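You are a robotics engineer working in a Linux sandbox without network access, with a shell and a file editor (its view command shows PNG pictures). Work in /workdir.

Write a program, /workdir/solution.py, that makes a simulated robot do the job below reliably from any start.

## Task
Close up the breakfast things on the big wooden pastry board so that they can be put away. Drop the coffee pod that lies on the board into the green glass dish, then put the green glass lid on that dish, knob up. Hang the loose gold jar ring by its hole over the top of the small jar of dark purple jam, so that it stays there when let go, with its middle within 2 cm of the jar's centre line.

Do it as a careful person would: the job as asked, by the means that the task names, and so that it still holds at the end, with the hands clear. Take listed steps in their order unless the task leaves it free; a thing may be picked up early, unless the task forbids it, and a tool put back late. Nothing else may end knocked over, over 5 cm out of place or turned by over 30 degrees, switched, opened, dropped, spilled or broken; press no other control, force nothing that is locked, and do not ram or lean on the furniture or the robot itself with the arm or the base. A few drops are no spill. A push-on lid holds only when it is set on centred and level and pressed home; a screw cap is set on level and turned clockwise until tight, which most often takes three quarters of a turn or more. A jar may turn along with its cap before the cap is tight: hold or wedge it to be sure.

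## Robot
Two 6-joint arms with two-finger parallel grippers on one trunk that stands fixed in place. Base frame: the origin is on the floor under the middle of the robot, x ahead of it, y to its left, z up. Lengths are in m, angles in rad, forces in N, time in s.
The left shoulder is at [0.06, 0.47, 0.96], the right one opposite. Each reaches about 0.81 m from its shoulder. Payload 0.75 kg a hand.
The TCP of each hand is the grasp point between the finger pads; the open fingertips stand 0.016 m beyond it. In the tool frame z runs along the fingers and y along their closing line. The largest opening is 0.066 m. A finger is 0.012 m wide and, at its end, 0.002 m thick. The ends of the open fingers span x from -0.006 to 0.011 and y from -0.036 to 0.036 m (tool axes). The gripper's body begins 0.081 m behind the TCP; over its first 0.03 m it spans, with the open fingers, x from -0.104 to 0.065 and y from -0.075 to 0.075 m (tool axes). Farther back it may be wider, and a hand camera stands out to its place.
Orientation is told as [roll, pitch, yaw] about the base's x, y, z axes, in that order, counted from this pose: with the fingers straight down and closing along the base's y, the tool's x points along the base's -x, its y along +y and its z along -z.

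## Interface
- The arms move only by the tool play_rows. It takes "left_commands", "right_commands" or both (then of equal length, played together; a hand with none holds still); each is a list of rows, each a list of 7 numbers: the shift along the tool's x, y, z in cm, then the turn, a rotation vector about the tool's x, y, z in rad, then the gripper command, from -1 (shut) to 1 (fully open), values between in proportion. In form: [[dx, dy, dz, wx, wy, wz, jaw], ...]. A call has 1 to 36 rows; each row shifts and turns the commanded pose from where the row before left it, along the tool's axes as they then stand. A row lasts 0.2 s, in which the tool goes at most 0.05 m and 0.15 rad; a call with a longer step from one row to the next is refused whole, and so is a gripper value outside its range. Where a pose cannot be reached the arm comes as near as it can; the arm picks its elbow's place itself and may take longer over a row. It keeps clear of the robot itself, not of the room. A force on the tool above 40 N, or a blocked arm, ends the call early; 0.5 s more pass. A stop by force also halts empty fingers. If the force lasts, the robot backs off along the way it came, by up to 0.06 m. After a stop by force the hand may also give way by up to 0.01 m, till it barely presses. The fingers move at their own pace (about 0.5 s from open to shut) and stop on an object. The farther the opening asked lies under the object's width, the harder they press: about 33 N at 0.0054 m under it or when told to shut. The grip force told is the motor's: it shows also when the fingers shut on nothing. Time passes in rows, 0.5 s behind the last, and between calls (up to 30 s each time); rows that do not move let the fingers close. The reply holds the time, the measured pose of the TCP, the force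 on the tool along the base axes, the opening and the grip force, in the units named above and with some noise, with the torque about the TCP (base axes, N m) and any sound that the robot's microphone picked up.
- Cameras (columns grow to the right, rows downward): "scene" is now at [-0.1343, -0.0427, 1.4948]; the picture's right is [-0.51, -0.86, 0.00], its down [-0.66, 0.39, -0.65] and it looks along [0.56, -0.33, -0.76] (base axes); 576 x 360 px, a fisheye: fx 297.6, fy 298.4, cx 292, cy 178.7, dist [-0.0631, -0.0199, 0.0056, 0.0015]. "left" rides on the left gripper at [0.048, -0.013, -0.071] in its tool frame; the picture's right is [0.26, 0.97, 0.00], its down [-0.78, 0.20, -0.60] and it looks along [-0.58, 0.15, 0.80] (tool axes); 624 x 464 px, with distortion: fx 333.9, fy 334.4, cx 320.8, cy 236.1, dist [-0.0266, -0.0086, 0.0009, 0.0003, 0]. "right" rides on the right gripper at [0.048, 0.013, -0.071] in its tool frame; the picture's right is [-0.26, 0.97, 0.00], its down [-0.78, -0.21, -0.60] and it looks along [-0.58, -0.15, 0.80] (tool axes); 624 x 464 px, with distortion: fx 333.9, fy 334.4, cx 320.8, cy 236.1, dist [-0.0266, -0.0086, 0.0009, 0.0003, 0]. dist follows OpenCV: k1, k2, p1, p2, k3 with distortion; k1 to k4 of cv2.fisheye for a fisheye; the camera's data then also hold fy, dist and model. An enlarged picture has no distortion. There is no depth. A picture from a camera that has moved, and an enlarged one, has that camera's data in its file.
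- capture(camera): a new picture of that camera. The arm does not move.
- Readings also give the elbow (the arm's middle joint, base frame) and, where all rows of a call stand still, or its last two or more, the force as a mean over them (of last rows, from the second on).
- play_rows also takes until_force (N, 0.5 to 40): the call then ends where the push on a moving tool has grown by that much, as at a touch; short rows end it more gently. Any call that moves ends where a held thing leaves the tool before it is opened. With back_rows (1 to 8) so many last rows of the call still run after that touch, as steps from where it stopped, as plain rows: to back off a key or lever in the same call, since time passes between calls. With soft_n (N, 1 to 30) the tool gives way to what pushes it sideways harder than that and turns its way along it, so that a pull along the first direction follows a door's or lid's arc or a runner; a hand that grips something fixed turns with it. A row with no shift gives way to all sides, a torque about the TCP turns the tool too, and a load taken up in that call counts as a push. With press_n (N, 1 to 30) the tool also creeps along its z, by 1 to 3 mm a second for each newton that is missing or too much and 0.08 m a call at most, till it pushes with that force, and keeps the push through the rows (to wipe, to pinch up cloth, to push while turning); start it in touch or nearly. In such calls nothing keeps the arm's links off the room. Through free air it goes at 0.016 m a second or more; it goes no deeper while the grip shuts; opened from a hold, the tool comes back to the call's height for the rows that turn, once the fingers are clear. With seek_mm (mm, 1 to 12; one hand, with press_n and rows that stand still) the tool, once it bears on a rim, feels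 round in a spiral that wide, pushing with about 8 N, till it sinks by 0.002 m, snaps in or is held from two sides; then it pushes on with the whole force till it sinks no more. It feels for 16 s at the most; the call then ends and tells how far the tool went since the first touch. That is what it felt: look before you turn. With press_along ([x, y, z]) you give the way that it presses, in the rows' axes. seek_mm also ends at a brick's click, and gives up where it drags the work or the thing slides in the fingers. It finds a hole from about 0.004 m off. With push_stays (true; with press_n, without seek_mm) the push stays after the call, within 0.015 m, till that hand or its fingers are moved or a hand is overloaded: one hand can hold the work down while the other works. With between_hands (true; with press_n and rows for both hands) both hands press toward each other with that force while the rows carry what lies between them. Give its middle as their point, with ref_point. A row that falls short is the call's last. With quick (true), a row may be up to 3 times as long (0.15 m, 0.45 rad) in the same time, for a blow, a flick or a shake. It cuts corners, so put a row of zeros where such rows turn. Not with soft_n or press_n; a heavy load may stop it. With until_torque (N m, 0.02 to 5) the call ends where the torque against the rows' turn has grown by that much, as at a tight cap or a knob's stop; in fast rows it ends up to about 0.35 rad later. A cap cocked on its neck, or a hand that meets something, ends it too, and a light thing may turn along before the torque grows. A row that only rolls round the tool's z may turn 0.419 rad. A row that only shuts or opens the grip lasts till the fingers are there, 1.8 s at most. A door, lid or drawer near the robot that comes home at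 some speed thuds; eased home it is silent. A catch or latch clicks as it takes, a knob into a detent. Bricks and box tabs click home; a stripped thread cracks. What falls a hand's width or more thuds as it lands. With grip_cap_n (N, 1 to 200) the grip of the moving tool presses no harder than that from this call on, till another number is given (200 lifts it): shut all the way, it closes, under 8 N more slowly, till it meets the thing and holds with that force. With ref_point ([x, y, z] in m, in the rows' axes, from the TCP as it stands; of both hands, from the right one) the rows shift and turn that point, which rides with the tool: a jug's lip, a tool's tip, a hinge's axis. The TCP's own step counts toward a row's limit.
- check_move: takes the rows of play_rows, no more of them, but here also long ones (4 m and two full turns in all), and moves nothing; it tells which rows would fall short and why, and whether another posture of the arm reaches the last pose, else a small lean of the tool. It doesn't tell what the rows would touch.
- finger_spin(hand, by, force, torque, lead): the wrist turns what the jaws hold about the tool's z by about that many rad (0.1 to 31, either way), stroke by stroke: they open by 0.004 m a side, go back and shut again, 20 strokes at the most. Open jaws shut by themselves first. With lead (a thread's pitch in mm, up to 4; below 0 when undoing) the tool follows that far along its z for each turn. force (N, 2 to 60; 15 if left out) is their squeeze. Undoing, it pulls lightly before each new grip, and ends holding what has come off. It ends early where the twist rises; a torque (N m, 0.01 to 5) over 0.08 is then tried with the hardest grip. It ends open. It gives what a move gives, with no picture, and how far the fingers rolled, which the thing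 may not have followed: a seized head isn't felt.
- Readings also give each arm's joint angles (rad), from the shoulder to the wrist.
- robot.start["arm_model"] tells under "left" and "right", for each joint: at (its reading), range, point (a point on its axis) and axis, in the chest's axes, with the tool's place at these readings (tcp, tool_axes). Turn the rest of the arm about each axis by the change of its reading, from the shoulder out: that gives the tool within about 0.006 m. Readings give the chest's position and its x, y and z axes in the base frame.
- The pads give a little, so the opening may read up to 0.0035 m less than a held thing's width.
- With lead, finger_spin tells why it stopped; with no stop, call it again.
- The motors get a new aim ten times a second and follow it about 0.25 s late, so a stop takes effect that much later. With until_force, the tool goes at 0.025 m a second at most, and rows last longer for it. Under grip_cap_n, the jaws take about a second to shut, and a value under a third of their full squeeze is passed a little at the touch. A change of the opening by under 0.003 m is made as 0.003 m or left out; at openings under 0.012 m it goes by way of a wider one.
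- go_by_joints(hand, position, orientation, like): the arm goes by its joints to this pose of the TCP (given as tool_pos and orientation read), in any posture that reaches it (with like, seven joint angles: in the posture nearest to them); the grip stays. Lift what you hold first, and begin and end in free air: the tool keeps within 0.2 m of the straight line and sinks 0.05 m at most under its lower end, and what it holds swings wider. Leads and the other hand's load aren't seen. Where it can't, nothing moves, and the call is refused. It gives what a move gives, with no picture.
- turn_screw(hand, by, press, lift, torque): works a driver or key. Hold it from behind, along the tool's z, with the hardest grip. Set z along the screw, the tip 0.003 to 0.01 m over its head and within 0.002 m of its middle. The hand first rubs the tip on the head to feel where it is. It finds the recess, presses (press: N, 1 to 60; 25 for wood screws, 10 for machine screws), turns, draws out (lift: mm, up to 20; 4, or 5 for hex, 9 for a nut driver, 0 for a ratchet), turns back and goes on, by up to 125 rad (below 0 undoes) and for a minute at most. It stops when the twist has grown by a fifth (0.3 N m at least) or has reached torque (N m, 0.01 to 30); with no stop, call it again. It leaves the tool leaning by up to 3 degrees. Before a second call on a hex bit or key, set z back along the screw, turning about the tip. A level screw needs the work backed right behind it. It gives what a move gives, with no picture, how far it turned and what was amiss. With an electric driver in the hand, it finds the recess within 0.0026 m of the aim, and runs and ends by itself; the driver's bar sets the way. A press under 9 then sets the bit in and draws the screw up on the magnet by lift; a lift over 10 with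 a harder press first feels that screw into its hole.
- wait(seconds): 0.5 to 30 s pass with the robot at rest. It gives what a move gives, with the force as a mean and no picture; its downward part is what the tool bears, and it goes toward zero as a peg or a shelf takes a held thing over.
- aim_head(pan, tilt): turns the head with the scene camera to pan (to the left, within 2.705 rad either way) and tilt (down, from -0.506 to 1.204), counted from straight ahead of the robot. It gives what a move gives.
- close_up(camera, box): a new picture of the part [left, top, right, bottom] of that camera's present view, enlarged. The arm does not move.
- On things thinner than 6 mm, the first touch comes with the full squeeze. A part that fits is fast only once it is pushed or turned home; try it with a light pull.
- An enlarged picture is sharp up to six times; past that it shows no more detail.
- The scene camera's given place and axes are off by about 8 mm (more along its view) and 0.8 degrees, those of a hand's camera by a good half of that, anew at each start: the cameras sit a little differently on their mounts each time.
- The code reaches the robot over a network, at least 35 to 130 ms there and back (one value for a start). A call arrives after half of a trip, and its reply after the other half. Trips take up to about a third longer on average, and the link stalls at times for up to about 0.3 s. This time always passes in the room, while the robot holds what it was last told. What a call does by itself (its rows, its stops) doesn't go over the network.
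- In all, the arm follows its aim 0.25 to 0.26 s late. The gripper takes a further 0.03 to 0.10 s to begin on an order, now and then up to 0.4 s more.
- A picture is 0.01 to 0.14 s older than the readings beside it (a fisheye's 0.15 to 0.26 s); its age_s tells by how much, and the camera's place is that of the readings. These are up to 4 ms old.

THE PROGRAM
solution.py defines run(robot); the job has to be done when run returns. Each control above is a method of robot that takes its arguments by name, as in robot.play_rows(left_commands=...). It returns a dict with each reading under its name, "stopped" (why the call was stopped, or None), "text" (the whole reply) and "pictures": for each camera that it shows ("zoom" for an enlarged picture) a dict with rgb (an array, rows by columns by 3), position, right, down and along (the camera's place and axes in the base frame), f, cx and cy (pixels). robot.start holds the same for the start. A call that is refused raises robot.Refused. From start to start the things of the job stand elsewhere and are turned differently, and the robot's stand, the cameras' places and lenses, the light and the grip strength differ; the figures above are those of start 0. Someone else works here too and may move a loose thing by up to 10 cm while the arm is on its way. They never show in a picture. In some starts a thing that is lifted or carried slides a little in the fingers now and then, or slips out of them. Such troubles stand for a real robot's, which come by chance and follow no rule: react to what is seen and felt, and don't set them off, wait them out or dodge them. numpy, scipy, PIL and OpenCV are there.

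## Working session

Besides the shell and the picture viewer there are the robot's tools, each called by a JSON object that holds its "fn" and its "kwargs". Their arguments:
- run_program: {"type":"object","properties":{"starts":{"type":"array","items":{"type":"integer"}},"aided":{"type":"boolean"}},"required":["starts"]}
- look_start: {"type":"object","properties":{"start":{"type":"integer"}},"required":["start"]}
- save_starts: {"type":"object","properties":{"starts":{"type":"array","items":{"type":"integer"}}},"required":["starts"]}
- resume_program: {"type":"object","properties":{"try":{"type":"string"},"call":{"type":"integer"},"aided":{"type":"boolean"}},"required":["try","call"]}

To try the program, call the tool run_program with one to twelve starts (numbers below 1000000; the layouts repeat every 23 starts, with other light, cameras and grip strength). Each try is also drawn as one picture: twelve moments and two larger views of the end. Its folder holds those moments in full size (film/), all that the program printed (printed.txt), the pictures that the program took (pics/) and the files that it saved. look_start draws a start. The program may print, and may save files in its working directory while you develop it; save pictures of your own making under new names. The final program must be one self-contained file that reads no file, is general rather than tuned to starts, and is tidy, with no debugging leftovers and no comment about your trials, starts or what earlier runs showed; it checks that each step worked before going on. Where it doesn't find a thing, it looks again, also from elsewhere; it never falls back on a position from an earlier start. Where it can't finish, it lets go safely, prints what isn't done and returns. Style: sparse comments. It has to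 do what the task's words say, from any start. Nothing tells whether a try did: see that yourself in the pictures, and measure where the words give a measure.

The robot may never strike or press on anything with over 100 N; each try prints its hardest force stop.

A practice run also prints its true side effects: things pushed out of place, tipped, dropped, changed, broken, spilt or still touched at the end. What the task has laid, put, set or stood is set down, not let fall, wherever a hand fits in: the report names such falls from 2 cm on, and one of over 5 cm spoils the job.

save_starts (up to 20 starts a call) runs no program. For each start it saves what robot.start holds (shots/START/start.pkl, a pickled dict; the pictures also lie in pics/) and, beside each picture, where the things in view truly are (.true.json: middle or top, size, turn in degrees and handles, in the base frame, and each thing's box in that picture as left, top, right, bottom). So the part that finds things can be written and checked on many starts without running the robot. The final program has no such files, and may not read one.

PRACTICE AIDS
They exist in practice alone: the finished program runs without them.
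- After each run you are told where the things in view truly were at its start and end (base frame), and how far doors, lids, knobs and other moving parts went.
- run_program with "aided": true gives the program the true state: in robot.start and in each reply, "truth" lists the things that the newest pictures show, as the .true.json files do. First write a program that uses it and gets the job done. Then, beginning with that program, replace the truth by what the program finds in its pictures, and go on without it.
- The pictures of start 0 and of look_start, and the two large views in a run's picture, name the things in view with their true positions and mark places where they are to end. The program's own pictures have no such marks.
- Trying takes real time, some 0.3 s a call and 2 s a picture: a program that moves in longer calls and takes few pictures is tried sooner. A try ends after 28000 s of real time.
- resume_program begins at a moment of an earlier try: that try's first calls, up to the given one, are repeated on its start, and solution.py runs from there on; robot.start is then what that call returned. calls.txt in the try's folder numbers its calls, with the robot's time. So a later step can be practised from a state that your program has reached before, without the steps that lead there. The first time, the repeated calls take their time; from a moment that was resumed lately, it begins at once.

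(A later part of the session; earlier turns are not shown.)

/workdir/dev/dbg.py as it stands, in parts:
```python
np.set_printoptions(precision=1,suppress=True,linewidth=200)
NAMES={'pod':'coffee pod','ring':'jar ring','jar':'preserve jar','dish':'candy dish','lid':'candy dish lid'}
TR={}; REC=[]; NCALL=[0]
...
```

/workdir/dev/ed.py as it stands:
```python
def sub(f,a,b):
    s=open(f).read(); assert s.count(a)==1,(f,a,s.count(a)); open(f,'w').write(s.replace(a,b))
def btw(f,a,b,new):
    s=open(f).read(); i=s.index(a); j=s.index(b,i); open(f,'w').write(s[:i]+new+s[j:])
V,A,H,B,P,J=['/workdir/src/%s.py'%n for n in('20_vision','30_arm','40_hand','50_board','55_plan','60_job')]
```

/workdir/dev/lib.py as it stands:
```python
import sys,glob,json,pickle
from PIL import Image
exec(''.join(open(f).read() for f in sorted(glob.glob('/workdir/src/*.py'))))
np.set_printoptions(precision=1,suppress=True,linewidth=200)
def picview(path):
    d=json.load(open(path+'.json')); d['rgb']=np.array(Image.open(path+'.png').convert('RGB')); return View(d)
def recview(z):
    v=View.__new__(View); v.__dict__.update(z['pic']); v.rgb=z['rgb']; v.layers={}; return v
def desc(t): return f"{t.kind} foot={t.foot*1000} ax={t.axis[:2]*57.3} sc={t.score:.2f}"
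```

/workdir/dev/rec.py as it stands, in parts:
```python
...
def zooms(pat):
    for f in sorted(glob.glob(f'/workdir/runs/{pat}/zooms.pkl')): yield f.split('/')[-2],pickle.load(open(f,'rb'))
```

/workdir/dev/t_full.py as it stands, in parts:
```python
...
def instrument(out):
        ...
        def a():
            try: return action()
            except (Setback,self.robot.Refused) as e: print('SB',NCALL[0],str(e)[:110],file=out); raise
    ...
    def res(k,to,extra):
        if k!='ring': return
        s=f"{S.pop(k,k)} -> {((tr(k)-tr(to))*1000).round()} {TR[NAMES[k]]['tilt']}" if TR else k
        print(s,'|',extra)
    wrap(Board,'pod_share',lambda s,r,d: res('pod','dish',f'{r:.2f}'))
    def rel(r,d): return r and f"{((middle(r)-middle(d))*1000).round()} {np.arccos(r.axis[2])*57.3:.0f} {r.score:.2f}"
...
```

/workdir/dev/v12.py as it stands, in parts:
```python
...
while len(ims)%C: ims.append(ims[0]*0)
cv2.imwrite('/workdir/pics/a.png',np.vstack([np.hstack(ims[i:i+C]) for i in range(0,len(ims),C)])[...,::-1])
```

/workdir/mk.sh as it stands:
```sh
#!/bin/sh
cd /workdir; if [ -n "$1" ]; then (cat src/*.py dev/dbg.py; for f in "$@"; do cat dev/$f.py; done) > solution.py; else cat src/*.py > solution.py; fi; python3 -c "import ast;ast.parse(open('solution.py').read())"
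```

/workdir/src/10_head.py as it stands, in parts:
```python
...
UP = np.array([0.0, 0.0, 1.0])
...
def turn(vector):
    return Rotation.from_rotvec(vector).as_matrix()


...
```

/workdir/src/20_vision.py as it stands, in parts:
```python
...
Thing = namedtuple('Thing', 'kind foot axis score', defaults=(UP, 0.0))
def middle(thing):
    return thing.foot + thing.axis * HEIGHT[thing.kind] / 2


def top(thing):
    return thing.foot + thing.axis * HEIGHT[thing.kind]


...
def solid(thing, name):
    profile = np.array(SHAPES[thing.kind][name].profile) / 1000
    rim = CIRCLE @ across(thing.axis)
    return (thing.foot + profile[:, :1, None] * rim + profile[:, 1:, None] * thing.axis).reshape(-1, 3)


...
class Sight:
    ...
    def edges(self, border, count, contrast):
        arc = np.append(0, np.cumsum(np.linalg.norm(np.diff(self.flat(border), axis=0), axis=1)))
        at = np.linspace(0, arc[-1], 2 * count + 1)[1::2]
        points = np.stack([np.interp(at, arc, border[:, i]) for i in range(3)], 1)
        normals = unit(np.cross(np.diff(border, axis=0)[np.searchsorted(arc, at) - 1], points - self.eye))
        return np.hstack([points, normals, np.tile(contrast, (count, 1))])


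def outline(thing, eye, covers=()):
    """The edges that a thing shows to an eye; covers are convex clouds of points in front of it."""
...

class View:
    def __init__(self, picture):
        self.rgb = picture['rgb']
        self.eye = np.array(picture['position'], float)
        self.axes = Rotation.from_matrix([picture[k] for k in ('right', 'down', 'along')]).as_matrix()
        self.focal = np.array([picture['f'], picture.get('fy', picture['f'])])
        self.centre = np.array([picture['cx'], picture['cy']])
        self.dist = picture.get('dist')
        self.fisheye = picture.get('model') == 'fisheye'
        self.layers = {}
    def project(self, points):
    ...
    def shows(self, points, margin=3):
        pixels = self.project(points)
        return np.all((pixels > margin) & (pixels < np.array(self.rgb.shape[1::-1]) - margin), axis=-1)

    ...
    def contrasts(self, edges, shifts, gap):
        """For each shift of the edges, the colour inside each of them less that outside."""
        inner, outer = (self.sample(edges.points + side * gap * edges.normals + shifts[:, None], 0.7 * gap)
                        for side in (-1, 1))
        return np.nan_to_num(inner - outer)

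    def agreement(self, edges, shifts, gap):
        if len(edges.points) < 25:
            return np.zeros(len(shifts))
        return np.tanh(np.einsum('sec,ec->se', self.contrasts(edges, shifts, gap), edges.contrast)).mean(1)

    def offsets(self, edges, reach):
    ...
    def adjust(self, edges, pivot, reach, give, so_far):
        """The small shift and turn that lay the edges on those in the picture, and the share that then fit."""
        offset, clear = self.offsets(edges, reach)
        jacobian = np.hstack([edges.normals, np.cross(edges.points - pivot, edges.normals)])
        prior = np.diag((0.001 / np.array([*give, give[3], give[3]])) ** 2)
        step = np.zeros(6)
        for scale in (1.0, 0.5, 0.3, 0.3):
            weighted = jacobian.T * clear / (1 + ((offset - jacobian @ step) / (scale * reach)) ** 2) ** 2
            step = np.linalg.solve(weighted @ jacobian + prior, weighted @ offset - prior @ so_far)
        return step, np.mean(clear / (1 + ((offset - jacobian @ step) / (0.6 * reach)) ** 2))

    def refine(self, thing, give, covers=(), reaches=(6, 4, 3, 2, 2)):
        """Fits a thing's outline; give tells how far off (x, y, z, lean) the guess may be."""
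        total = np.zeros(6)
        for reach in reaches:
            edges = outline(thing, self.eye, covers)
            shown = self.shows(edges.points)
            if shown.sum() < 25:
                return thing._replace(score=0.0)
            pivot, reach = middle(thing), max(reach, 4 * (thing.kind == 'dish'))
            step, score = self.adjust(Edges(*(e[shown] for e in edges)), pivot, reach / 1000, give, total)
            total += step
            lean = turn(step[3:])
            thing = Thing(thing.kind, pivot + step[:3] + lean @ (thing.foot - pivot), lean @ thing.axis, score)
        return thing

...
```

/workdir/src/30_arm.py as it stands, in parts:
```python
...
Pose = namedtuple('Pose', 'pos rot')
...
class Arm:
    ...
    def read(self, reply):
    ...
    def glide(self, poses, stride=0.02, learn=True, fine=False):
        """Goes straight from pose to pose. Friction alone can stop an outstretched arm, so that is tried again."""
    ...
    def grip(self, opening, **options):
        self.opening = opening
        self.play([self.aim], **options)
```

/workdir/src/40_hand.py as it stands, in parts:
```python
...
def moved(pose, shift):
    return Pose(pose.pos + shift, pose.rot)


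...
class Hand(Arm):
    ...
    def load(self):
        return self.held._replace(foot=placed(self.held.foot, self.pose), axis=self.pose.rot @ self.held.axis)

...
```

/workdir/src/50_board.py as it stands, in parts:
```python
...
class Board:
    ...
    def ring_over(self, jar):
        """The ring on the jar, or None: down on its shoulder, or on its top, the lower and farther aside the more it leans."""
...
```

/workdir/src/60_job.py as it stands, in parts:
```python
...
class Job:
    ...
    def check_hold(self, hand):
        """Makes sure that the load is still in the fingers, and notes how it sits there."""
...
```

```bash
cd /workdir; cat > /tmp/t.py <<'EOF'
exec(open('/workdir/dev/lib.py').read())
import os
class Fake(Board):
    def zoom(self,spot,radius): return self.v
ims=[]
for run in sorted(glob.glob('/workdir/runs/05[3-9]_*')+glob.glob('/workdir/runs/06*_*')):
    if not os.path.exists(run+'/zooms.pkl'): continue
    Z=pickle.load(open(run+'/zooms.pkl','rb')); z=Z[-1]
    if 'jar ring' not in z['truth']: continue
    b=Fake(None); b.things={k:Thing(*t) for k,t in z['things'].items()}; b.level=z['level']; b.v=recview(z)
    jar=b.things['jar']; T=z['truth']; rel=(np.array(T['jar ring']['centre'])-T['preserve jar']['centre'])*1000
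    if not b.v.shows(top(jar)[None],150)[0]:
        b.v=recview([q for q in Z if recview(q).shows(top(jar)[None],270)[0]][-1])
    r=b.ring_over(jar)
    print(run[-11:],rel,T['jar ring']['tilt'],[f"{f.score:.2f} {(middle(f)-middle(jar))*1000} {np.arccos(f.axis[2])*57.3:.0f}" for f in b.fits])
    if rel[2]>35:
        im=np.ascontiguousarray(b.v.rgb).copy()
        for p in b.v.project(outline(b.fits[0],b.v.eye,[solid(jar,'band')]).points): cv2.circle(im,tuple(int(x) for x in p),2,(0,255,255),-1)
        im=im[138:438,138:438].copy(); cv2.putText(im,f'{run[-11:]} {b.fits[0].score:.2f}',(3,14),0,0.45,(0,0,255)); ims.append(im)
while len(ims)%4: ims.append(ims[0]*0)
cv2.imwrite('/workdir/pics/a.png',np.vstack([np.hstack(ims[i:i+4]) for i in range(0,len(ims),4)])[...,::-1])
EOF
python3 /tmp/t.py | sed 's/  */ /g'
```

```text
/053_start1 [ 2. -1. 24.] 0 ['0.43 [-6.8 4.3 38.3] 46', '0.80 [-0.2 -0.8 23.6] 1']
053_start12 [ 2. 0. 24.] 0 ['0.35 [-6.3 4.5 37.8] 46', '0.83 [-0.2 -0.3 23.6] 2']
053_start19 [ 2. -1. 24.] 0 ['0.36 [-6.5 4.2 38.3] 45', '0.82 [ 0.1 -0.3 24.1] 1']
/053_start3 [-66057. -5436. 60897.] 0 ['0.16 [-8.3 6.4 42.7] 45', '0.16 [ 0.2 -0.2 24.8] 1']
/053_start4 [ 2. -1. 24.] 0 ['0.40 [-6.4 5.2 39. ] 45', '0.80 [ 0.5 0.7 24.5] 1']
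/053_start6 [ 2. -1. 24.] 0 ['0.40 [-6.6 4.9 38. ] 46', '0.84 [ 0.1 0.6 24.1] 1']
/057_start0 [ 7. -3. 44.] 31 ['0.00 [ 9. -2.6 41.9] 45', '0.21 [ 2.5 -4.6 27.2] 1']
057_start10 [ 1. 1. 24.] 0 ['0.45 [-7.3 4.6 38. ] 45', '0.82 [-0.5 0.1 23.4] 0']
057_start12 [ 3. 4. 47.] 17 ['0.77 [ 1. 3.8 48.4] 21', '0.10 [ 1.7 2.7 27.5] 0']
057_start15 [ 2. 0. 24.] 0 ['0.36 [-7. 5.3 38. ] 45', '0.79 [-0.1 0.8 23.8] 1']
/057_start2 [ 2. 2. 24.] 0 ['0.44 [-7.3 4.8 38.2] 45', '0.82 [-0.2 0.6 23.8] 1']
/057_start3 [ 2. 0. 24.] 0 ['0.40 [-5.8 4.2 38.6] 46', '0.83 [ 0.4 -0.5 24.3] 0']
/057_start8 [ 3. 0. 24.] 0 ['0.38 [-6.5 4.5 38. ] 46', '0.83 [-0.1 -0.2 24.3] 0']
/057_start9 [ 2. 0. 24.] 0 ['0.36 [-6.1 4.1 38.7] 46', '0.82 [ 0.7 -0.2 24.8] 2']
/058_start0 [ 1. 0. 24.] 0 ['0.40 [-6.9 4.4 38.3] 45', '0.81 [-0.1 0.1 23.8] 1']
058_start11 [-153. 86. -38.] 0 ['0.04 [ 2.4 -11.3 38.3] 45', '0.02 [-0.3 4.1 24.3] 0']
058_start12 [ 2. 1. 24.] 0 ['0.35 [-6.1 4.5 38.1] 45', '0.83 [ 0.3 0.2 24.2] 2']
058_start13 [ 3. 0. 24.] 0 ['0.37 [-6.2 4.9 38.5] 45', '0.80 [ 0.2 0.4 23.9] 1']
058_start14 [ 1. -1. 24.] 0 ['0.39 [-6.4 4.8 38.2] 45', '0.81 [ 0.1 0.7 24.1] 1']
058_start19 [-1. 13. 44.] 39 ['0.75 [-2. 13.5 43.2] 43', '0.33 [ 2.5 6.2 28.6] 2']
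/058_start5 [ 2. 1. 24.] 0 ['0.42 [-6.8 4.5 38.3] 46', '0.81 [-0. -0.1 24. ] 1']
/058_start7 [ 2. 1. 24.] 0 ['0.45 [-7.1 4.8 38.4] 45', '0.83 [-0.2 0.6 23.8] 0']
059_start11 [ 2. 0. 24.] 0 ['0.35 [-6.2 4.7 38.5] 45', '0.82 [ 0.3 0.4 24.5] 1']
059_start19 [-1. 8. 45.] 36 ['0.86 [-2.5 8.2 44.5] 35', '0.38 [ 2.5 5.2 28.6] 1']
061_start19 [ 3. -1. 24.] 0 ['0.35 [-6.5 4.2 38.4] 46', '0.82 [ 0.3 -0.3 24.2] 1']
061_start35 [ 3. 0. 24.] 0 ['0.37 [-5.5 5. 38.8] 45', '0.81 [ 0.1 0.2 24.7] 0']
061_start42 [ 2. -1. 46.] 4 ['0.73 [-2.2 -1.1 47.6] 2', '0.16 [ 1.7 -0.5 27.1] 0']
061_start58 [ 3. 0. 24.] 0 ['0.34 [-5.7 4.3 38.4] 46', '0.84 [ 0.2 -0.3 24.5] 1']
061_start65 [ 2. 1. 24.] 0 ['0.38 [-6.2 4.3 38.5] 45', '0.83 [ 0.4 0. 24.3] 1']
061_start88 [ 5. -2. 47.] 15 ['0.82 [ 0.5 -0.5 46. ] 14', '0.11 [ 2.2 -2. 27.4] 0']
```

View /workdir/pics/a.png

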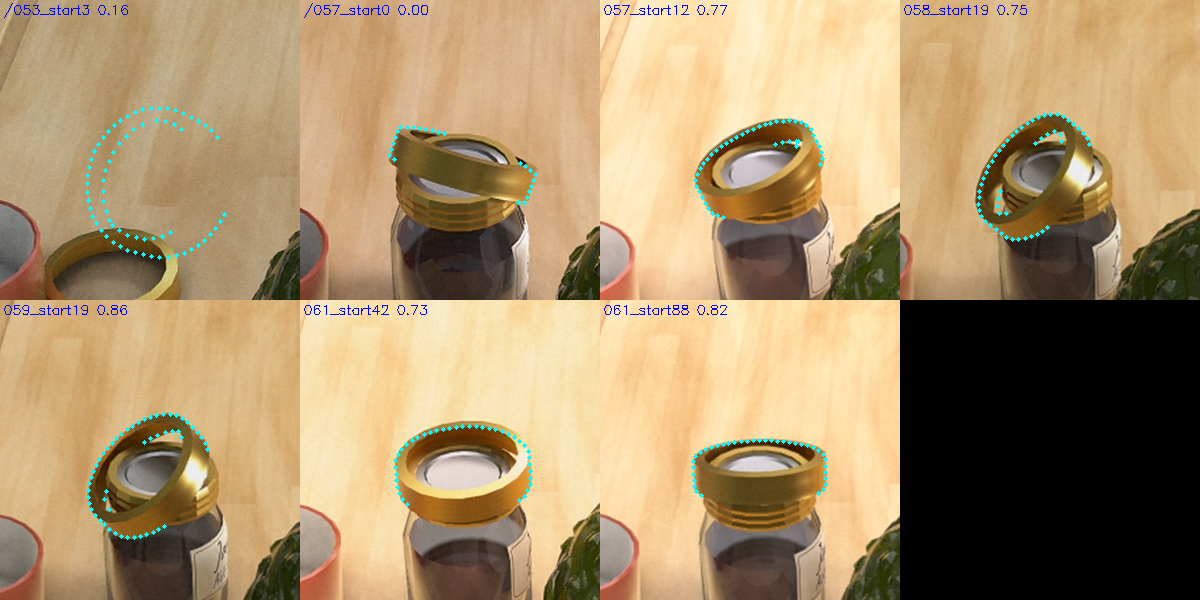

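```bash
cd /workdir; cat > /tmp/e5.py <<'EOF'
exec(open('/workdir/dev/ed.py').read())
sub(V,"""        if len(edges.points) < 25:
            return np.zeros(len(shifts))
        return np.tanh(np.einsum('sec,ec->se', self.contrasts(edges, shifts, gap), edges.contrast)).mean(1)
""","""        if not len(edges.points):
            return np.zeros(len(shifts))
        return support(np.tanh(np.einsum('sec,ec->se', self.contrasts(edges, shifts, gap), edges.contrast)))
""")
sub(V,"return step, np.mean(clear /","return step, support(clear /")
sub(V,"if shown.sum() < 25:","if shown.sum() < 12:")
sub(V,"""class View:
""",'''def support(votes):
    """The mean vote of some edges, marked down where they are few."""
    return votes.sum(-1) / max(votes.shape[-1], 30)


class View:
''')
EOF
python3 /tmp/e5.py; python3 /tmp/t.py | sed 's/  */ /g' | grep -v ' 24\.\] 0'
```

```text
/053_start3 [-66057. -5436. 60897.] 0 ['0.16 [-8.3 6.4 42.7] 45', '0.16 [ 0.2 -0.2 24.8] 1']
/057_start0 [ 7. -3. 44.] 31 ['0.57 [ 9.1 -2.4 41.7] 44', '0.21 [ 2.5 -4.6 27.2] 1']
057_start12 [ 3. 4. 47.] 17 ['0.77 [ 1. 3.8 48.4] 21', '0.10 [ 1.7 2.7 27.5] 0']
058_start11 [-153. 86. -38.] 0 ['0.04 [ 2.4 -11.3 38.3] 45', '0.02 [-0.3 4.1 24.3] 0']
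058_start19 [-1. 13. 44.] 39 ['0.75 [-2. 13.5 43.2] 43', '0.33 [ 2.5 6.2 28.6] 2']
059_start19 [-1. 8. 45.] 36 ['0.86 [-2.5 8.2 44.5] 35', '0.38 [ 2.5 5.2 28.6] 1']
061_start42 [ 2. -1. 46.] 4 ['0.73 [-2.2 -1.1 47.6] 2', '0.16 [ 1.7 -0.5 27.1] 0']
061_start88 [ 5. -2. 47.] 15 ['0.82 [ 0.5 -0.5 46. ] 14', '0.11 [ 2.2 -2. 27.4] 0']
```

```bash
cd /workdir; ls -d runs/*_start* | wc -l; grep -H -i "left the tool\|slipped\|missed\|been moved\|not where\|not found\|no room" runs/*/printed.txt | sed 's/(the readings.*//; s/; the commanded.*//' | cut -c1-170 | awk -F: '!s[$1 $3 $2]++' | tail -50
```

```text
171
runs/039_start3/printed.txt:SB 232 the ring was not found
runs/039_start4/printed.txt:SB 169 the ring was not found
runs/039_start4/printed.txt:SB 181 the ring was not found
runs/039_start4/printed.txt:SB 194 the ring was not found
runs/039_start4/printed.txt:SB 207 the ring was not found
runs/039_start4/printed.txt:SB 220 the ring was not found
runs/039_start6/printed.txt:SB 76 the right arm was stopped: stopped in row 6 (right hand): the held thing left the tool
runs/039_start6/printed.txt:SB 191 the jar was not found
runs/039_start6/printed.txt:SB 204 the jar was not found
runs/039_start6/printed.txt:SB 217 the jar was not found
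runs/039_start6/printed.txt:SB 230 the jar was not found
runs/039_start6/printed.txt:SB 243 the jar was not found
runs/040_start1/printed.txt:SB 63 the lid has been moved
runs/040_start19/printed.txt:SB 82 the right arm was stopped: stopped in row 4 (right hand): the held thing left the tool
runs/040_start19/printed.txt:SB 113 the right arm was stopped: stopped in row 7 (right hand): the held thing left the tool
runs/040_start6/printed.txt:SB 64 the lid has been moved
runs/041_start3/printed.txt:SB 67 the lid has been moved
runs/041_start4/printed.txt:SB 62 the lid has been moved
runs/045_start1/printed.txt:SB 66 the lid has been moved
runs/045_start12/printed.txt:SB 66 the lid has been moved
runs/045_start4/printed.txt:SB 66 the lid has been moved
runs/047_start12/printed.txt:SB 67 the lid has been moved
runs/047_start19/printed.txt:SB 67 the lid has been moved
runs/049_start19/printed.txt:SB 74 the right arm was stopped: stopped in row 5 (right hand): the held thing left the tool
runs/049_start6/printed.txt:SB 77 the right arm was stopped: stopped in row 4 (right hand): the held thing left the tool
runs/050_start3/printed.txt:SB 67 the lid has been moved
runs/050_start4/printed.txt:SB 67 the lid has been moved
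runs/050_start6/printed.txt:SB 78 the right arm was stopped: stopped in row 5 (right hand): the held thing left the tool
runs/051_start12/printed.txt:SB 68 the lid has been moved
runs/051_start12/printed.txt:SB 95 the lid is not where it was
runs/051_start19/printed.txt:SB 193 the left arm was stopped: stopped in row 4 (left hand): the held thing left the tool
runs/052_start19/printed.txt:SB 61 the lid has been moved
runs/053_start3/printed.txt:SB 167 the jar was not found
runs/053_start3/printed.txt:SB 182 the jar was not found
runs/053_start3/printed.txt:SB 196 the jar was not found
runs/053_start3/printed.txt:SB 211 the jar was not found
runs/053_start3/printed.txt:SB 226 the jar was not found
runs/057_start0/printed.txt:SB 294 the ring was not found
runs/057_start0/printed.txt:SB 307 the ring was not found
runs/057_start0/printed.txt:SB 321 the ring was not found
runs/057_start0/printed.txt:SB 334 the ring was not found
runs/058_start11/printed.txt:SB 135 the jar has been moved
runs/058_start11/printed.txt:SB 167 the jar was not found
runs/058_start11/printed.txt:SB 182 the jar was not found
runs/058_start11/printed.txt:SB 197 the jar was not found
runs/058_start11/printed.txt:SB 212 the jar was not found
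runs/058_start11/printed.txt:SB 227 the jar was not found
runs/058_start19/printed.txt:-1,-2,10|4 e -2,-1,9.7|4  SB 160 the left arm was stopped: stopped in row 31 (left hand): the held thing left the tool
runs/058_start5/printed.txt:SB 65 the lid has been moved
runs/059_start19/printed.txt:-10,2,4|7 e -8,2,3.4|6  SB 185 the left arm was stopped: stopped in row 25 (left hand): the held thing left the tool
```

```bash
cd /workdir; for r in 039_start6 040_start19 049_start19 049_start6 050_start6; do echo == $r; grep -v '^left_\|^right_\|^ *F ' runs/$r/log.txt | grep -B2 -A8 'left the tool' | grep -v '^chest\|^head' | sed 's/  */ /g' | cut -c1-140 | head -24; done
```

```text
== 039_start6
 w right [42. 44.5] 0.0242 held [17.2 -0.6 17.5] bias [-6.1 -4.8 3.7] lean [-1. -0. -0.]
 !! 76 play_rows time: 63.0
Setback: the right arm was stopped: stopped in row 6 (right hand): the held thing left the tool; the commanded pose is now the measured one
LETGO 77 lid lid [43. 55.] [ 2. -149. 16.] 0 0.0
 17 scene lid mid=[ 406.1 24.3 1043.9] ax=[2.8 0.1] sc=0.13 err=[ -4.9 158.3 60.9] ttilt=0 d [-10.4 1.9 -4.7]
PICK lid 89
 expect 101 lid mid=[ 416.7 -126.1 982.6] ax=[-0. -0.1] sc=0.63 err=[ 5.7 7.9 -0.4] ttilt=0 [ 0.2 -0.2 -0. ]
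 18 hand lid mid=[ 411.6 -130.3 986.2] ax=[-0.1 -0.1] sc=0.66 err=[0.6 3.7 3.2] ttilt=0 d [ 1.2 0.3 -0.1]
 19 hand lid mid=[ 410.1 -130.9 986.4] ax=[0. 0.1] sc=0.73 err=[-0.9 3.1 3.4] ttilt=0 d [-1.3 -0.3 0.4]
 20 hand lid mid=[ 409.7 -130.7 986.3] ax=[0. 0.] sc=0.69 err=[-1.3 3.3 3.3] ttilt=0 d [-0.5 0.1 -0.2]
 21 hand lid mid=[ 410.9 -137.5 1000.1] ax=[0.2 0.3] sc=0.64 err=[-1.1 3.5 3.1] ttilt=1 d [0.4 0. 0.1]
== 040_start19
 w right [51.2 39.3] 0.0251 held [19.5 2.8 19.2] bias [-4.7 13.3 -2. ] lean [2.8 0.3 0. ]
 !! 82 play_rows time: 71.4
Setback: the right arm was stopped: stopped in row 4 (right hand): the held thing left the tool; the commanded pose is now the measured one
LETGO 83 lid lid [52. 39.] [ 2. -152. 16.] 0 0.0
 16 scene lid mid=[ 574.9 -77. 1032.2] ax=[-0.3 -2.8] sc=0.16 err=[ -2.1 136. 49.2] ttilt=0 d [ -8.2 -5. -14.8]
PICK lid 95
 expect 57 lid mid=[ 583.4 -224.1 981. ] ax=[-0. -0.1] sc=0.63 err=[ 6.4 -11.1 -2. ] ttilt=0 [ 0.1 0. -0. ]
 17 hand lid mid=[ 584.7 -220.5 979.6] ax=[0.4 1.5] sc=0.67 err=[ 7.7 -7.5 -3.4] ttilt=0 d [ 6. -9.7 0.5]
 18 hand lid mid=[ 584.2 -218.8 979.7] ax=[-0. -0.2] sc=0.61 err=[ 7.2 -5.8 -3.3] ttilt=0 d [-1. -0.1 -0.5]
 19 hand lid mid=[ 584.3 -219.4 979.8] ax=[0.1 0. ] sc=0.57 err=[ 7.3 -6.4 -3.2] ttilt=0 d [ 0.1 -0.5 0.2]
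 20 hand lid mid=[ 585.9 -223. 988.4] ax=[2.2 1.3] sc=0.57 err=[ 8.9 -5. -4.6] ttilt=1 d [ 2.3 1.6 -0.6]
 w right [53.9 11.2] 0.0243 held [20. -0.7 16.5] bias [ 1.1 5. -1.2] lean [ 4.1 -0.2 0. ]
 !! 113 play_rows time: 100.9
Setback: the right arm was stopped: stopped in row 7 (right hand): the held thing left the tool; the commanded pose is now the measured one
LETGO 114 lid lid [55. 25.] [ 9. -155. 16.] 0 0.0
 21 scene lid mid=[ 574.7 -77.4 1032.2] ax=[-0.5 -2.1] sc=0.19 err=[ -9.3 138.6 49.2] ttilt=0 d [ -8.4 -5.3 -14.8]
PICK lid 126
 expect 57 lid mid=[ 590.9 -226.7 981. ] ax=[ 0. -0.1] sc=0.66 err=[ 6.9 -10.7 -2. ] ttilt=0 [ 0.1 0.1 -0. ]
 22 hand lid mid=[ 592. -221.3 979.4] ax=[0.4 0.1] sc=0.72 err=[ 8. -5.3 -3.6] ttilt=0 d [ 0.1 0.5 -0.4]
 23 hand lid mid=[ 592.6 -221.7 979.2] ax=[-0.1 -0.1] sc=0.61 err=[ 8.6 -5.7 -3.8] ttilt=0 d [ 0. -0.5 -0.7]
 24 hand lid mid=[ 592.2 -221.9 979.6] ax=[ 0.1 -0. ] sc=0.57 err=[ 8.2 -5.9 -3.4] ttilt=0 d [-0.3 -0.1 0.4]
 25 hand lid mid=[ 591. -227.7 987.9] ax=[0.4 0.2] sc=0.58 err=[ 6. -5.7 -4.1] ttilt=0 d [-0.9 -0.8 0.3]
== 049_start19
 w right [50.7 39.9] 0.0246 held [19.9 1.4 16.8] bias [-4.7 13.3 -2.1] lean [2.9 0.2 0. ]
 !! 74 play_rows time: 64.2
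Setback: the right arm was stopped: stopped in row 5 (right hand): the held thing left the tool; the commanded pose is now the measured one
LETGO 75 lid lid [52. 40.] [ -1. -150. 16.] 0 0.0
 16 scene lid mid=[ 574.6 -77.6 1032.2] ax=[-0.5 -2.2] sc=0.19 err=[ 0.6 133.4 49.2] ttilt=0 d [ -8.6 -5.6 -14.7]
PICK lid 87
 expect 56 lid mid=[ 580.2 -222.3 980.9] ax=[-0. -0.1] sc=0.64 err=[ 6.2 -11.3 -2.1] ttilt=0 [ 0.1 -0. 0. ]
 17 hand lid mid=[ 581.2 -218.7 979.4] ax=[0.4 1.4] sc=0.68 err=[ 7.2 -7.7 -3.6] ttilt=0 d [ 5.9 -9.7 0.6]
 18 hand lid mid=[ 580.8 -217.4 980. ] ax=[-0.1 -0.1] sc=0.61 err=[ 6.8 -6.4 -3. ] ttilt=0 d [-1. -0.3 -0. ]
 19 hand lid mid=[ 580.5 -217.5 979.9] ax=[ 0.1 -0. ] sc=0.57 err=[ 6.5 -6.5 -3.1] ttilt=0 d [-0.2 -0. 0. ]
 20 hand lid mid=[ 578. -224.6 982.6] ax=[2. 0.7] sc=0.60 err=[ 5. -5.6 -4.4] ttilt=1 d [-0.3 -0.5 -0.5]
== 049_start6
 !! 77 play_rows time: 65.6
r
Setback: the right arm was stopped: stopped in row 4 (right hand): the held thing left the tool; the commanded pose is now the measured one
LETGO 78 lid lid [42. 44.] [ 3. -152. 16.] 0 0.0
 17 scene lid mid=[ 405.7 15.4 1041.4] ax=[ 1.2 -2.3] sc=0.25 err=[ -6.3 152.4 58.4] ttilt=0 d [-10.9 -6.8 -7. ]
PICK lid 90
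 expect 101 lid mid=[ 416.9 -129.6 982.4] ax=[ 0. -0.1] sc=0.64 err=[ 4.9 7.4 -0.6] ttilt=0 [ 0.2 -0.2 -0. ]
 18 hand lid mid=[ 412. -134.1 986.4] ax=[-0.2 -0.1] sc=0.64 err=[0. 2.9 3.4] ttilt=0 d [ 1.6 -0.1 -0.1]
 19 hand lid mid=[ 410.1 -134.4 986.7] ax=[ 0.1 -0. ] sc=0.74 err=[-1.9 2.6 3.7] ttilt=0 d [-1.6 -0.2 0.5]
 20 hand lid mid=[ 409.9 -134.1 986.8] ax=[0.1 0.1] sc=0.69 err=[-2.1 2.9 3.8] ttilt=0 d [-0.3 0.4 0.1]
 21 hand lid mid=[ 408.3 -140. 999.1] ax=[0.3 0.2] sc=0.67 err=[-1.7 4. 3.1] ttilt=1 d [ 0.7 0.2 -0.3]
== 050_start6
 !! 78 play_rows time: 67.1
ri
Setback: the right arm was stopped: stopped in row 5 (right hand): the held thing left the tool; the commanded pose is now the measured one
LETGO 79 lid lid [42. 47.] [ 7. -155. 16.] 0 0.0
 16 scene lid mid=[ 408. 20. 1043.8] ax=[ 0.3 -0.3] sc=0.16 err=[ -7. 159. 60.8] ttilt=0 d [-8.1 -3.7 -4.6]
PICK lid 91
 expect 102 lid mid=[ 420.1 -131.4 982.4] ax=[ 0. -0.1] sc=0.64 err=[ 5.1 7.6 -0.6] ttilt=0 [ 0.1 -0.1 -0. ]
 17 hand lid mid=[ 415.3 -135.6 986.1] ax=[-0.1 -0.2] sc=0.66 err=[0.3 3.4 3.1] ttilt=0 d [ 1.9 0.5 -0.7]
 18 hand lid mid=[ 413.7 -136. 986.6] ax=[0. 0.] sc=0.73 err=[-1.3 3. 3.6] ttilt=0 d [-1.4 -0.1 0.8]
 19 hand lid mid=[ 413.1 -136.3 986.8] ax=[0. 0.2] sc=0.70 err=[-1.9 2.7 3.8] ttilt=0 d [-0.6 -0.3 0.1]
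 20 hand lid mid=[ 412.9 -141.5 986.5] ax=[ 0.1 -0. ] sc=0.83 err=[-1.1 3.5 3.5] ttilt=0 d [ 0.6 0.3 -17.8]
```

```bash
cd /workdir; cat > dev/t_fault.py <<'EOF'
_pick=Job.pick; _sd=Job.set_down; DONE=set()
def _fpick(self,thing,*a):
    hand=_pick(self,thing,*a)
    if thing.kind!='lid' and thing.kind not in DONE:
        DONE.add(thing.kind)
        p=hand.pose; hand.glide([Pose(p.pos+0.03*UP,turn((0.6 if thing.kind=='pod' else 0.3)*p.rot[:,1])@p.rot)]); hand.grip(0.066 if thing.kind=='pod' else 0.03); hand.grip(0.0); self.check_hold(hand)
    return hand
def _fsd(self,hand,pose,press):
    if hand.held.kind=='lid' and 'lid' not in DONE:
        DONE.add('lid'); pose=moved(pose,np.array([0.0,-0.016,0.004]))
    _sd(self,hand,pose,press)
Job.pick=_fpick; Job.set_down=_fsd
EOF
sed -e "s/if k!='ring': return/pass/" -e "s/print(s,'|',extra)/say(s,'|',extra)/" dev/t_full.py > dev/t_fullv.py; ./mk.sh t_fault t_fullv
```

```text
(no output)
```

{"fn": "run_program", "kwargs": {"starts": [16,17,18,22], "aided": true}}

```text
start 16: the program ran to its end; ended at 290 s after 271 calls; force stops 0; side effects: none; picture: runs/062_start16/film.png
truly, at the start (base frame, m): coffee pod middle [0.463, 0.185, 0.956], turned 0.0 degrees; candy dish middle [0.483, -0.035, 0.967], turned 0.0 degrees; candy dish lid middle [0.483, -0.185, 0.983], turned 0.0 degrees; jar ring middle [0.465, 0.09, 0.942], turned 0.0 degrees; preserve jar middle [0.558, 0.08, 0.98], turned 0.0 degrees; ramekin middle [0.553, 0.195, 0.957], turned 0.0 degrees
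truly, at the end (base frame, m): candy dish middle [0.485, -0.035, 0.967], turned 2.0 degrees; candy dish lid middle [0.481, -0.036, 1.049], turned 54.0 degrees; jar ring middle [0.552, 0.079, 1.004], turned 28.0 degrees; preserve jar middle [0.55, 0.078, 0.98], turned 6.0 degrees; ramekin middle [0.553, 0.195, 0.957], turned 0.0 degrees
truly, parts that move: island top drawer slides from 0 (shut) to 410 (open) mm: 0 at the start, 0 to 0 on the way, 0 at the end
SB 43 the pod slipped out of the fingers
pod [  8. -27.] [-111.  201.  -36.] 82 -> [-111.  201.  -36.] 82 | 0.00
pod [ 49. -77.] [24.  5. 15.] 67 -> [23.  5. -5.] 82 | 0.13
lid [43. 66.] [ -3. -15.  84.] 1 -> [ -2. -15.  82.] 0 | [ -2. -15.  82.] 1 0.70
lid [43. 65.] [-4. -1. 82.] 0 -> [-4. -1. 82.] 0 | [-0. -1. 80.] 1 0.67
SB 202 the ring slipped out of the fingers
END [-103.    7.  -38.] 0 | [ 4. -5. 45.] 21 0.25 / [-1.  5. 24.] 0 0.12
1,-2,15|1 e 2,-1,13.6|1  2,0,-6|1 e 0,3,-5.5|2  [-6.4 -4.7] w1.7 el1.25
END [ 2.  1. 24.] 0 | [-6.  5. 38.] 45 0.39 / [ 0.  1. 25.] 0 0.81
Done.

start 17: the program ran to its end; ended at 594 s after 449 calls; force stops 0; side effects: none; picture: runs/062_start17/film.png
truly, at the start (base frame, m): coffee pod middle [0.464, 0.135, 0.956], turned 0.0 degrees; candy dish middle [0.484, -0.085, 0.967], turned 0.0 degrees; candy dish lid middle [0.484, -0.235, 0.983], turned 0.0 degrees; jar ring middle [0.466, 0.04, 0.942], turned 0.0 degrees; preserve jar middle [0.559, 0.03, 0.98], turned 0.0 degrees
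truly, at the end (base frame, m): candy dish middle [0.484, -0.085, 0.967], turned 0.0 degrees; candy dish lid middle [0.484, -0.087, 1.049], turned 59.0 degrees; jar ring middle [0.564, 0.035, 1.026], turned -30.0 degrees; preserve jar middle [0.559, 0.035, 0.98], turned 7.0 degrees
truly, parts that move: island top drawer slides from 0 (shut) to 410 (open) mm: 0 at the start, 0 to 0 on the way, 0 at the end
SB 43 the pod slipped out of the fingers
pod [ 18. -22.] [-50. 231. -11.] 0 -> [-50. 231. -11.] 0 | 0.00
pod [ 55. -66.] [ 8. -2. 26.] 11 -> [ 2. 20. -4.] 0 | 0.17
SB 109 the lid has been moved
lid -> [  63. -139.   16.] 0 | None
lid [37. 56.] [ -3. -17.  84.] 2 -> [ -2. -18.  82.] 0 | [ -3. -17.  83.] 1 0.68
lid [42. 70.] [ 0. -2. 82.] 0 -> [ 0. -2. 82.] 0 | [ 0. -1. 82.] 1 0.66
SB 222 the ring slipped out of the fingers
END [-94.  26. -38.] 0 | [ 4. -4. 45.] 21 0.24 / [-0. -5. 24.] 0 0.10
-1,-3,12|3 e 0,-0,10.8|2  1,-2,9|4 e 2,-1,5.7|2  [4.7 6.6] w1.6 el1.03
2,-5,13|1 e 3,-2,12.0|1  -1,-3,0|0 e 1,-1,-0.2|1  [-0.7  0.2] w1.6 el0.96
-4,-3,14|0 e -2,0,13.0|0  0,-4,8|1 e 2,0,6.3|1  [6.  6.7] w1.6 el0.90
-1,-3,15|0 e 1,-0,13.3|0  -1,-3,1|0 e 0,-0,0.2|0  [-0.   0.5] w1.6 el0.94
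SB 342 the ring does not go over the jar
END [-90.  27. -38.] 0 | [ 4. -4. 45.] 21 0.20 / [-0. -5. 24.] 0 0.10
0,-3,16|1 e -0,1,13.8|2  2,-6,2|4 e 1,3,-0.7|3  [-2.2  0.8] w1.6 el1.09
-1,-2,12|1 e -1,1,10.6|2  2,-1,-3|7 e -0,3,-5.1|3  [-6.6 -3.6] w1.6 el1.21
END [ 5.  0. 46.] 17 | [ 5.  3. 47.] 19 0.81 / [ 2.  3. 28.] 0 0.12
Done.

start 18: the program ran to its end; ended at 325 s after 263 calls; force stops 0; side effects: none; picture: runs/062_start18/film.png
truly, at the start (base frame, m): coffee pod middle [0.494, 0.185, 0.956], turned 0.0 degrees; candy dish middle [0.514, -0.035, 0.967], turned 0.0 degrees; candy dish lid middle [0.514, -0.185, 0.983], turned 0.0 degrees; jar ring middle [0.496, 0.09, 0.942], turned 0.0 degrees; preserve jar middle [0.589, 0.08, 0.98], turned 0.0 degrees; ramekin middle [0.584, 0.195, 0.957], turned 0.0 degrees
truly, at the end (base frame, m): candy dish middle [0.514, -0.035, 0.967], turned 0.0 degrees; candy dish lid middle [0.512, -0.033, 1.049], turned 43.0 degrees; jar ring middle [0.592, 0.083, 1.004], turned 23.0 degrees; preserve jar middle [0.59, 0.082, 0.98], turned -1.0 degrees; ramekin middle [0.584, 0.195, 0.957], turned 0.0 degrees
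truly, parts that move: island top drawer slides from 0 (shut) to 410 (open) mm: 0 at the start, 0 to 0 on the way, 0 at the end
SB 40 the pod slipped out of the fingers
pod [ 11. -19.] [-44. 287. -14.] 87 -> [-44. 287. -14.] 87 | 0.00
pod [ 46. -68.] [-2.  1. 31.] 86 -> [-13. -12.  -5.] 82 | 0.14
lid [46. 57.] [ -2. -15.  84.] 1 -> [ -2. -15.  82.] 0 | [  1. -16.  79.] 0 0.72
lid [51. 59.] [-2.  2. 82.] 0 -> [-2.  2. 82.] 0 | [ 1.  1. 79.] 1 0.71
SB 193 the ring slipped out of the fingers
END [-88.  23. -38.] 0 | [ 3. -5. 45.] 21 0.15 / [-2.  4. 22.] 0 0.12
0,0,15|0 e 0,1,13.2|2  0,0,-3|2 e 2,3,-4.4|0  [-4.7 -4.2] w1.4 el1.13
END [ 2.  1. 24.] 0 | [-6.  5. 38.] 46 0.36 / [ 0.  0. 24.] 0 0.80
Done.

start 22: the program ran to its end; ended at 292 s after 267 calls; force stops 1, the hardest at 40 N; side effects: none; picture: runs/062_start22/film.png
truly, at the start (base frame, m): coffee pod middle [0.451, 0.235, 0.956], turned 0.0 degrees; candy dish middle [0.471, 0.015, 0.967], turned 0.0 degrees; candy dish lid middle [0.471, -0.135, 0.983], turned 0.0 degrees; jar ring middle [0.453, 0.14, 0.942], turned 0.0 degrees; preserve jar middle [0.546, 0.13, 0.98], turned 0.0 degrees; ramekin middle [0.541, 0.245, 0.957], turned 0.0 degrees
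truly, at the end (base frame, m): candy dish middle [0.471, 0.015, 0.967], turned 0.0 degrees; candy dish lid middle [0.47, 0.013, 1.049], turned -5.0 degrees; jar ring middle [0.547, 0.131, 1.004], turned -18.0 degrees; preserve jar middle [0.545, 0.133, 0.98], turned -1.0 degrees; ramekin middle [0.541, 0.245, 0.957], turned 0.0 degrees
truly, parts that move: island top drawer slides from 0 (shut) to 410 (open) mm: 0 at the start, 0 to 0 on the way, 0 at the end
SB 38 the pod slipped out of the fingers
pod [  1. 149.] [-50. 232. -11.] 0 -> [-50. 232. -11.] 0 | 0.00
pod [ 34. -75.] [ 8.  0. 13.] 2 -> [ 4.  5. -4.] 0 | 0.16
lid [46. 56.] [  2. -16.  83.] 1 -> [  2. -16.  82.] 0 | [  3. -16.  82.] 0 0.65
lid [ 47. -75.] [-1. -2. 82.] 0 -> [-1. -2. 82.] 0 | [-0. -1. 82.] 1 0.65
SB 196 the ring slipped out of the fingers
END [-111.   26.  -38.] 0 | [ 5. -3. 46.] 23 0.22 / [-1.  4. 24.] 0 0.15
0,-2,17|1 e 1,0,15.5|1  1,-2,-5|1 e -0,2,-5.5|2  [-6.8 -4.1] w1.4 el1.11
END [ 2. -2. 24.] 0 | [-6.  5. 38.] 46 0.37 / [-0. -0. 24.] 1 0.80
Done.
```

```bash
cd /workdir; grep -v '^ *F ' runs/062_start17/log.txt | tac | sed '/PICK ring 2[34]/q' | tac | grep 'glide' | sed 's/  */ /g' | cut -c1-190 | head -48; grep -B4 -A3 '!!' runs/062_start22/log.txt | sed 's/  */ /g' | cut -c1-200
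```

```text
 glide 248 [ 1.3 1. -0.2] dj [-44. -10. 108. 16.] lead [-44.2 -10.9 -12.7 6.8] L [ -4.5 -44. 4.9 -11.8] el 1.75
 glide 256 [-1.5 0.8 -5.9] dj [ 230. -707. 1808. 131.] lead [ -3.2 -25.6 1.2 6.8] L [ -3.6 -55.5 4.9 -21.4] el 1.04
 glide 257 [-0.8 0.2 -1.7] dj [ 2. -14. 12. 9.] lead [ -4.4 -21.5 -0.3 -0.7] L [ -4.2 -55.6 4.9 -21.5] el 1.03
 glide 263 [-1.3 1.2 -4.4] dj [ 21. 35. 112. -20.] lead [-2. -5.2 14.8 -4.3] L [ -2.7 -55.9 -2.1 -21.5] el 1.06
 glide 264 [-0.8 0.3 -1.1] dj [ 0. -2. 33. -3.] lead [ -0.6 -29.5 -3.9 -3.1] L [ -1.2 -55.9 -2.1 -27.1] el 1.06
 glide 267 [1.7 0.2 2.2] dj [ 5. -7. -54. -5.] lead [ -2.4 -23. -9.3 -1. ] L [ -2.1 -55.9 -2.1 -27.1] el 1.05
 glide 269 [ 2. -2.3 2.5] dj [ 9. -5. -3. 0.] lead [-11.8 -4.1 4.9 -7. ] L [ -2.1 -56.1 -2.1 -27.1] el 1.05
 glide 271 [2.2 3.3 1.1] dj [0. 5. 7. 8.] lead [-11.9 3.8 -5.9 -11.6] L [ -2.1 -56.1 -2.1 -27.1] el 1.05
 glide 273 [ 0.9 2.3 -1.4] dj [ 2. 14. -7. -22.] lead [-13.8 3.8 11.3 -13.5] L [ -2.1 -56.1 -2.1 -27.1] el 1.07
 glide 275 [ 2. -0.6 4.3] dj [ 7. -24. 24. 35.] lead [-20.7 23.5 8.3 -19.3] L [ -2.1 -56.4 -2.1 -27.1] el 1.04
 glide 279 [ 1.8 -1. 9.3] dj [ 2. -54. -29. 30.] lead [-58.7 1.4 -0.4 -4. ] L [ -2.1 -56.5 -2.1 -27.1] el 0.97
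 glide 284 [ 1.6 -1.3 -0.4] dj [ 28. -57. -140. 59.] lead [-12.4 -8.1 6.2 -0.4] L [ -9.3 -57.1 -2.1 -13.8] el 0.92
 glide 287 [ 1.3 -0.6 3.7] dj [-2. 12. 14. 2.] lead [-60. 13.8 8.5 -7.4] L [ -9.3 -59.1 9. -13.8] el 0.93
 glide 288 [0.5 0. 0.7] dj [ 0. 10. 14. 0.] lead [-61. 14.2 4. -9. ] L [ -9.3 -60.4 12.6 -13.8] el 0.94
 glide 290 [ 1.1 -0.6 4.9] dj [-1. 5. 0. -7.] lead [-24.8 -3. -4.1 -9.3] L [ -9.3 -60.4 12.6 -13.8] el 0.94
 glide 292 [-0.9 0.2 0.5] dj [ -2. 21. -2. -19.] lead [-21.5 9.5 2.7 -9.1] L [ -9.3 -60.3 12.6 -13.8] el 0.96
 glide 294 [0.3 0. 2.6] dj [ 0. 11. 2. -30.] lead [-21.9 21.7 9.1 -13.5] L [ -9.3 -60.3 12.6 -13.8] el 0.97
 glide 296 [1.2 0. 4. ] dj [ 0. -9. 7. 24.] lead [-23.1 25.8 9.3 -14.2] L [ -9.3 -60.4 12.6 -13.8] el 0.96
 glide 300 [1.4 0.2 5.5] dj [ 0. -59. -34. 42.] lead [-25.4 1.1 8.6 -2.9] L [ -9.3 -60.4 12.6 -13.8] el 0.91
 glide 305 [-2.1 0.5 1. ] dj [-14. 35. 2. -7.] lead [-51.6 2.3 9.4 -7.1] L [ -9.3 -54.2 5.4 -13.8] el 0.94
 glide 308 [-0.8 -0.9 -0.2] dj [ 8. 10. 9. -14.] lead [-7.9 1.9 9.9 -3.6] L [ -8.3 -54.4 2.9 -13.8] el 0.95
 glide 310 [2.7 0.3 0.6] dj [ 9. -5. 10. -1.] lead [-16.8 2. -4.2 -11.3] L [ -8.3 -54.6 2.9 -13.8] el 0.95
 glide 312 [1.4 1.3 0.5] dj [ 2. 0. -5. 3.] lead [-19.2 8.9 -2.3 -10.8] L [ -8.3 -54.7 2.9 -13.8] el 0.95
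 glide 314 [ 0.4 -0.1 2.2] dj [ 5. -9. -7. -2.] lead [-25.1 23.8 10. -25.1] L [ -8.3 -54.8 2.9 -13.8] el 0.94
 glide 316 [ 1.5 -0.1 7.1] dj [ 4. -21. 14. 35.] lead [-24.8 27.8 12.2 -20.8] L [ -8.3 -54.9 2.9 -13.8] el 0.92
 glide 320 [ 2.5 -0.6 1. ] dj [ 12. -44. -21. 27.] lead [-19.9 9.9 10.2 -7.4] L [ -8.3 -55.2 2.9 -13.8] el 0.86
 glide 325 [ 0.9 -0.3 1. ] dj [-22. 46. 19. -30.] lead [-57.7 10.5 11.1 -6. ] L [ -8.3 -56.8 8.2 -13.8] el 0.91
 glide 328 [-0.5 0.2 0.3] dj [ -7. 36. 14. -26.] lead [-52.9 1.1 6. -0.8] L [ -8.3 -54. 3.3 -13.8] el 0.94
 glide 330 [ 1.7 -0.5 10.4] dj [ 0. -13. -5. -2.] lead [-23.2 16.2 4. -17.7] L [ -8.3 -54.1 3.3 -13.8] el 0.93
 glide 332 [1.2 0.9 6.1] dj [ 0. 20. 2. -19.] lead [-23.4 24.3 5.3 -19.1] L [ -8.3 -54.1 3.3 -13.8] el 0.95
 glide 334 [ 0.4 -0.5 2.8] dj [ 5. 11. 3. -21.] lead [-26.3 20. 4.8 -15.2] L [ -8.3 -54.2 3.3 -13.8] el 0.96
 glide 336 [0.4 0.1 4.9] dj [ 4. -14. 13. 40.] lead [-24. 21.9 6.9 -19.2] L [ -8.3 -54.2 3.3 -13.8] el 0.95
 glide 340 [ 3. -1.9 1.2] dj [ 17. -75. -28. 49.] lead [-26.4 22. 11.1 -13.3] L [ -8.3 -54.7 3.3 -13.8] el 0.87
 glide 343 [ 0.6 -2.2 -2.7] dj [ -412. 641. -1206. -122.] lead [-50.4 9.8 -9.1 3. ] L [ -8.3 -47.9 7.9 -13.8] el 1.51
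 glide 344 [ 0.4 -1.7 -1.3] dj [ 105. 192. -375. -184.] lead [-15.4 16.9 -17.2 -6.9] L [-13.3 -47.9 14.2 -13.8] el 1.70
 glide 345 [1. 0.5 0.2] dj [ 5. 19. -54. -12.] lead [-14.4 15.6 -9.9 -6.8] L [-14.1 -47.6 15.2 -13.8] el 1.72
 glide 346 [0.1 0.4 2.1] dj [ 12. 14. -58. -10.] lead [-10.3 15.3 -11.9 -9.3] L [-14.1 -47.5 15.2 -13.8] el 1.74
 glide 378 [0.8 0.4 4.6] dj [-52. -7. 115. 21.] lead [-41.6 -16.1 3.1 8.7] L [ -3.9 -44. 2.1 -16.2] el 1.73
 glide 386 [ 3.3 1.1 -1. ] dj [ 281. -786. 1320. 307.] lead [-16.6 4.9 7.4 -7.6] L [-12.8 -56.2 2.1 -1.4] el 0.94
 glide 387 [ 1.8 -1.4 0.6] dj [0. 0. 3. 0.] lead [-69.4 28.3 6.5 -26.4] L [-12.8 -65.4 20.4 -1.4] el 0.94
 glide 389 [-1. -2.5 0.2] dj [ 21. -89. -240. 105.] lead [-15.4 2.8 2.5 -3.4] L [-14.6 -65.7 20.4 1.5] el 0.85
 glide 390 [-2.5 0.6 2. ] dj [-9. 2. -6. 17.] lead [-60.5 22.5 3.6 -18.6] L [-14.6 -62. 21.9 1.5] el 0.86
 glide 391 [-0.4 1. 0.4] dj [ -3. 17. 4. -28.] lead [ -6.9 7.8 1.9 -11.2] L [ -9.2 -62. 12. 1.5] el 0.87
 glide 397 [-1. 2. 3.6] dj [ -33. 145. 54. -148.] lead [-51.3 3.9 15.7 -13. ] L [ -9.2 -54.5 6.3 1.5] el 1.02
 glide 398 [ 0.1 -1.5 -3.2] dj [ 19. -12. 14. 2.] lead [-16.5 5.2 5.8 -14.1] L [-14.3 -55. 6.3 4.1] el 1.01
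 glide 399 [-0.1 -0.1 3.1] dj [-11. 2. -5. -2.] lead [-51.5 7.5 2.7 -12.5] L [-14.3 -52.4 7.2 4.1] el 1.01
 glide 400 [0. 0.8 2.5] dj [ 0. 0. -9. 5.] lead [-11.5 10.1 9.1 -7.6] L [-12.3 -52.5 9.2 4.1] el 1.01
 glide 403 [ 0. -0.3 1.8] dj [ 9. 9. 38. -10.] lead [-10.6 9.4 4.3 -10.6] L [-11.1 -52.5 9.4 4.1] el 1.02
 18 hand lid mid=[ 469.2 -132.2 981.1] ax=[ 0.1 -0.1] sc=0.64 err=[-1.8 2.8 -1.9] ttilt=0 d [-1.8 -0.9 0.4]
 19 hand lid mid=[ 467.3 -139.6 981.2] ax=[ 0.4 -0.1] sc=0.79 err=[-0.7 2.4 -2.8] ttilt=0 d [ -1.8 -2.5 -12.3]
 w right [45.2 38.9] 0.0252 held [30. -0. 23.4] bias [-2.4 4.6 5.7] lean [3.3 0.6 0. ]
 F 111 right [-21.9, -24.8, -16.9] [0.4719, 0.0235, 1.0971] [-0.075, -0.737, 1.04] [0.862, 0.592, 0.0, 0.747, 0.052, 1.066, -0.159]
 !! 112 play_rows stopped in row 2 (right hand): the force on the tool passed its limit at 40 N (the reading
 F 114 right [-16.9, -20.5, -14.2] [0.4701, 0.0199, 1.1182] [-0.086, -0.773, 1.047] [0.859, 0.559, 0.0, 0.75, 0.052, 1.058, -0.161]
 20 hand lid mid=[ 467.8 17.1 1068. ] ax=[-0.1 0. ] sc=0.67 err=[-0.2 1.1 -4. ] ttilt=0 d [-0.6 -0. -0.1]
 21 scene lid mid=[ 467.2 15.3 1065.2] ax=[ 0.9 -0. ] sc=0.72 err=[-0.8 -0.7 -6.8] ttilt=0 d [-2.9 2.9 2.8]
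```

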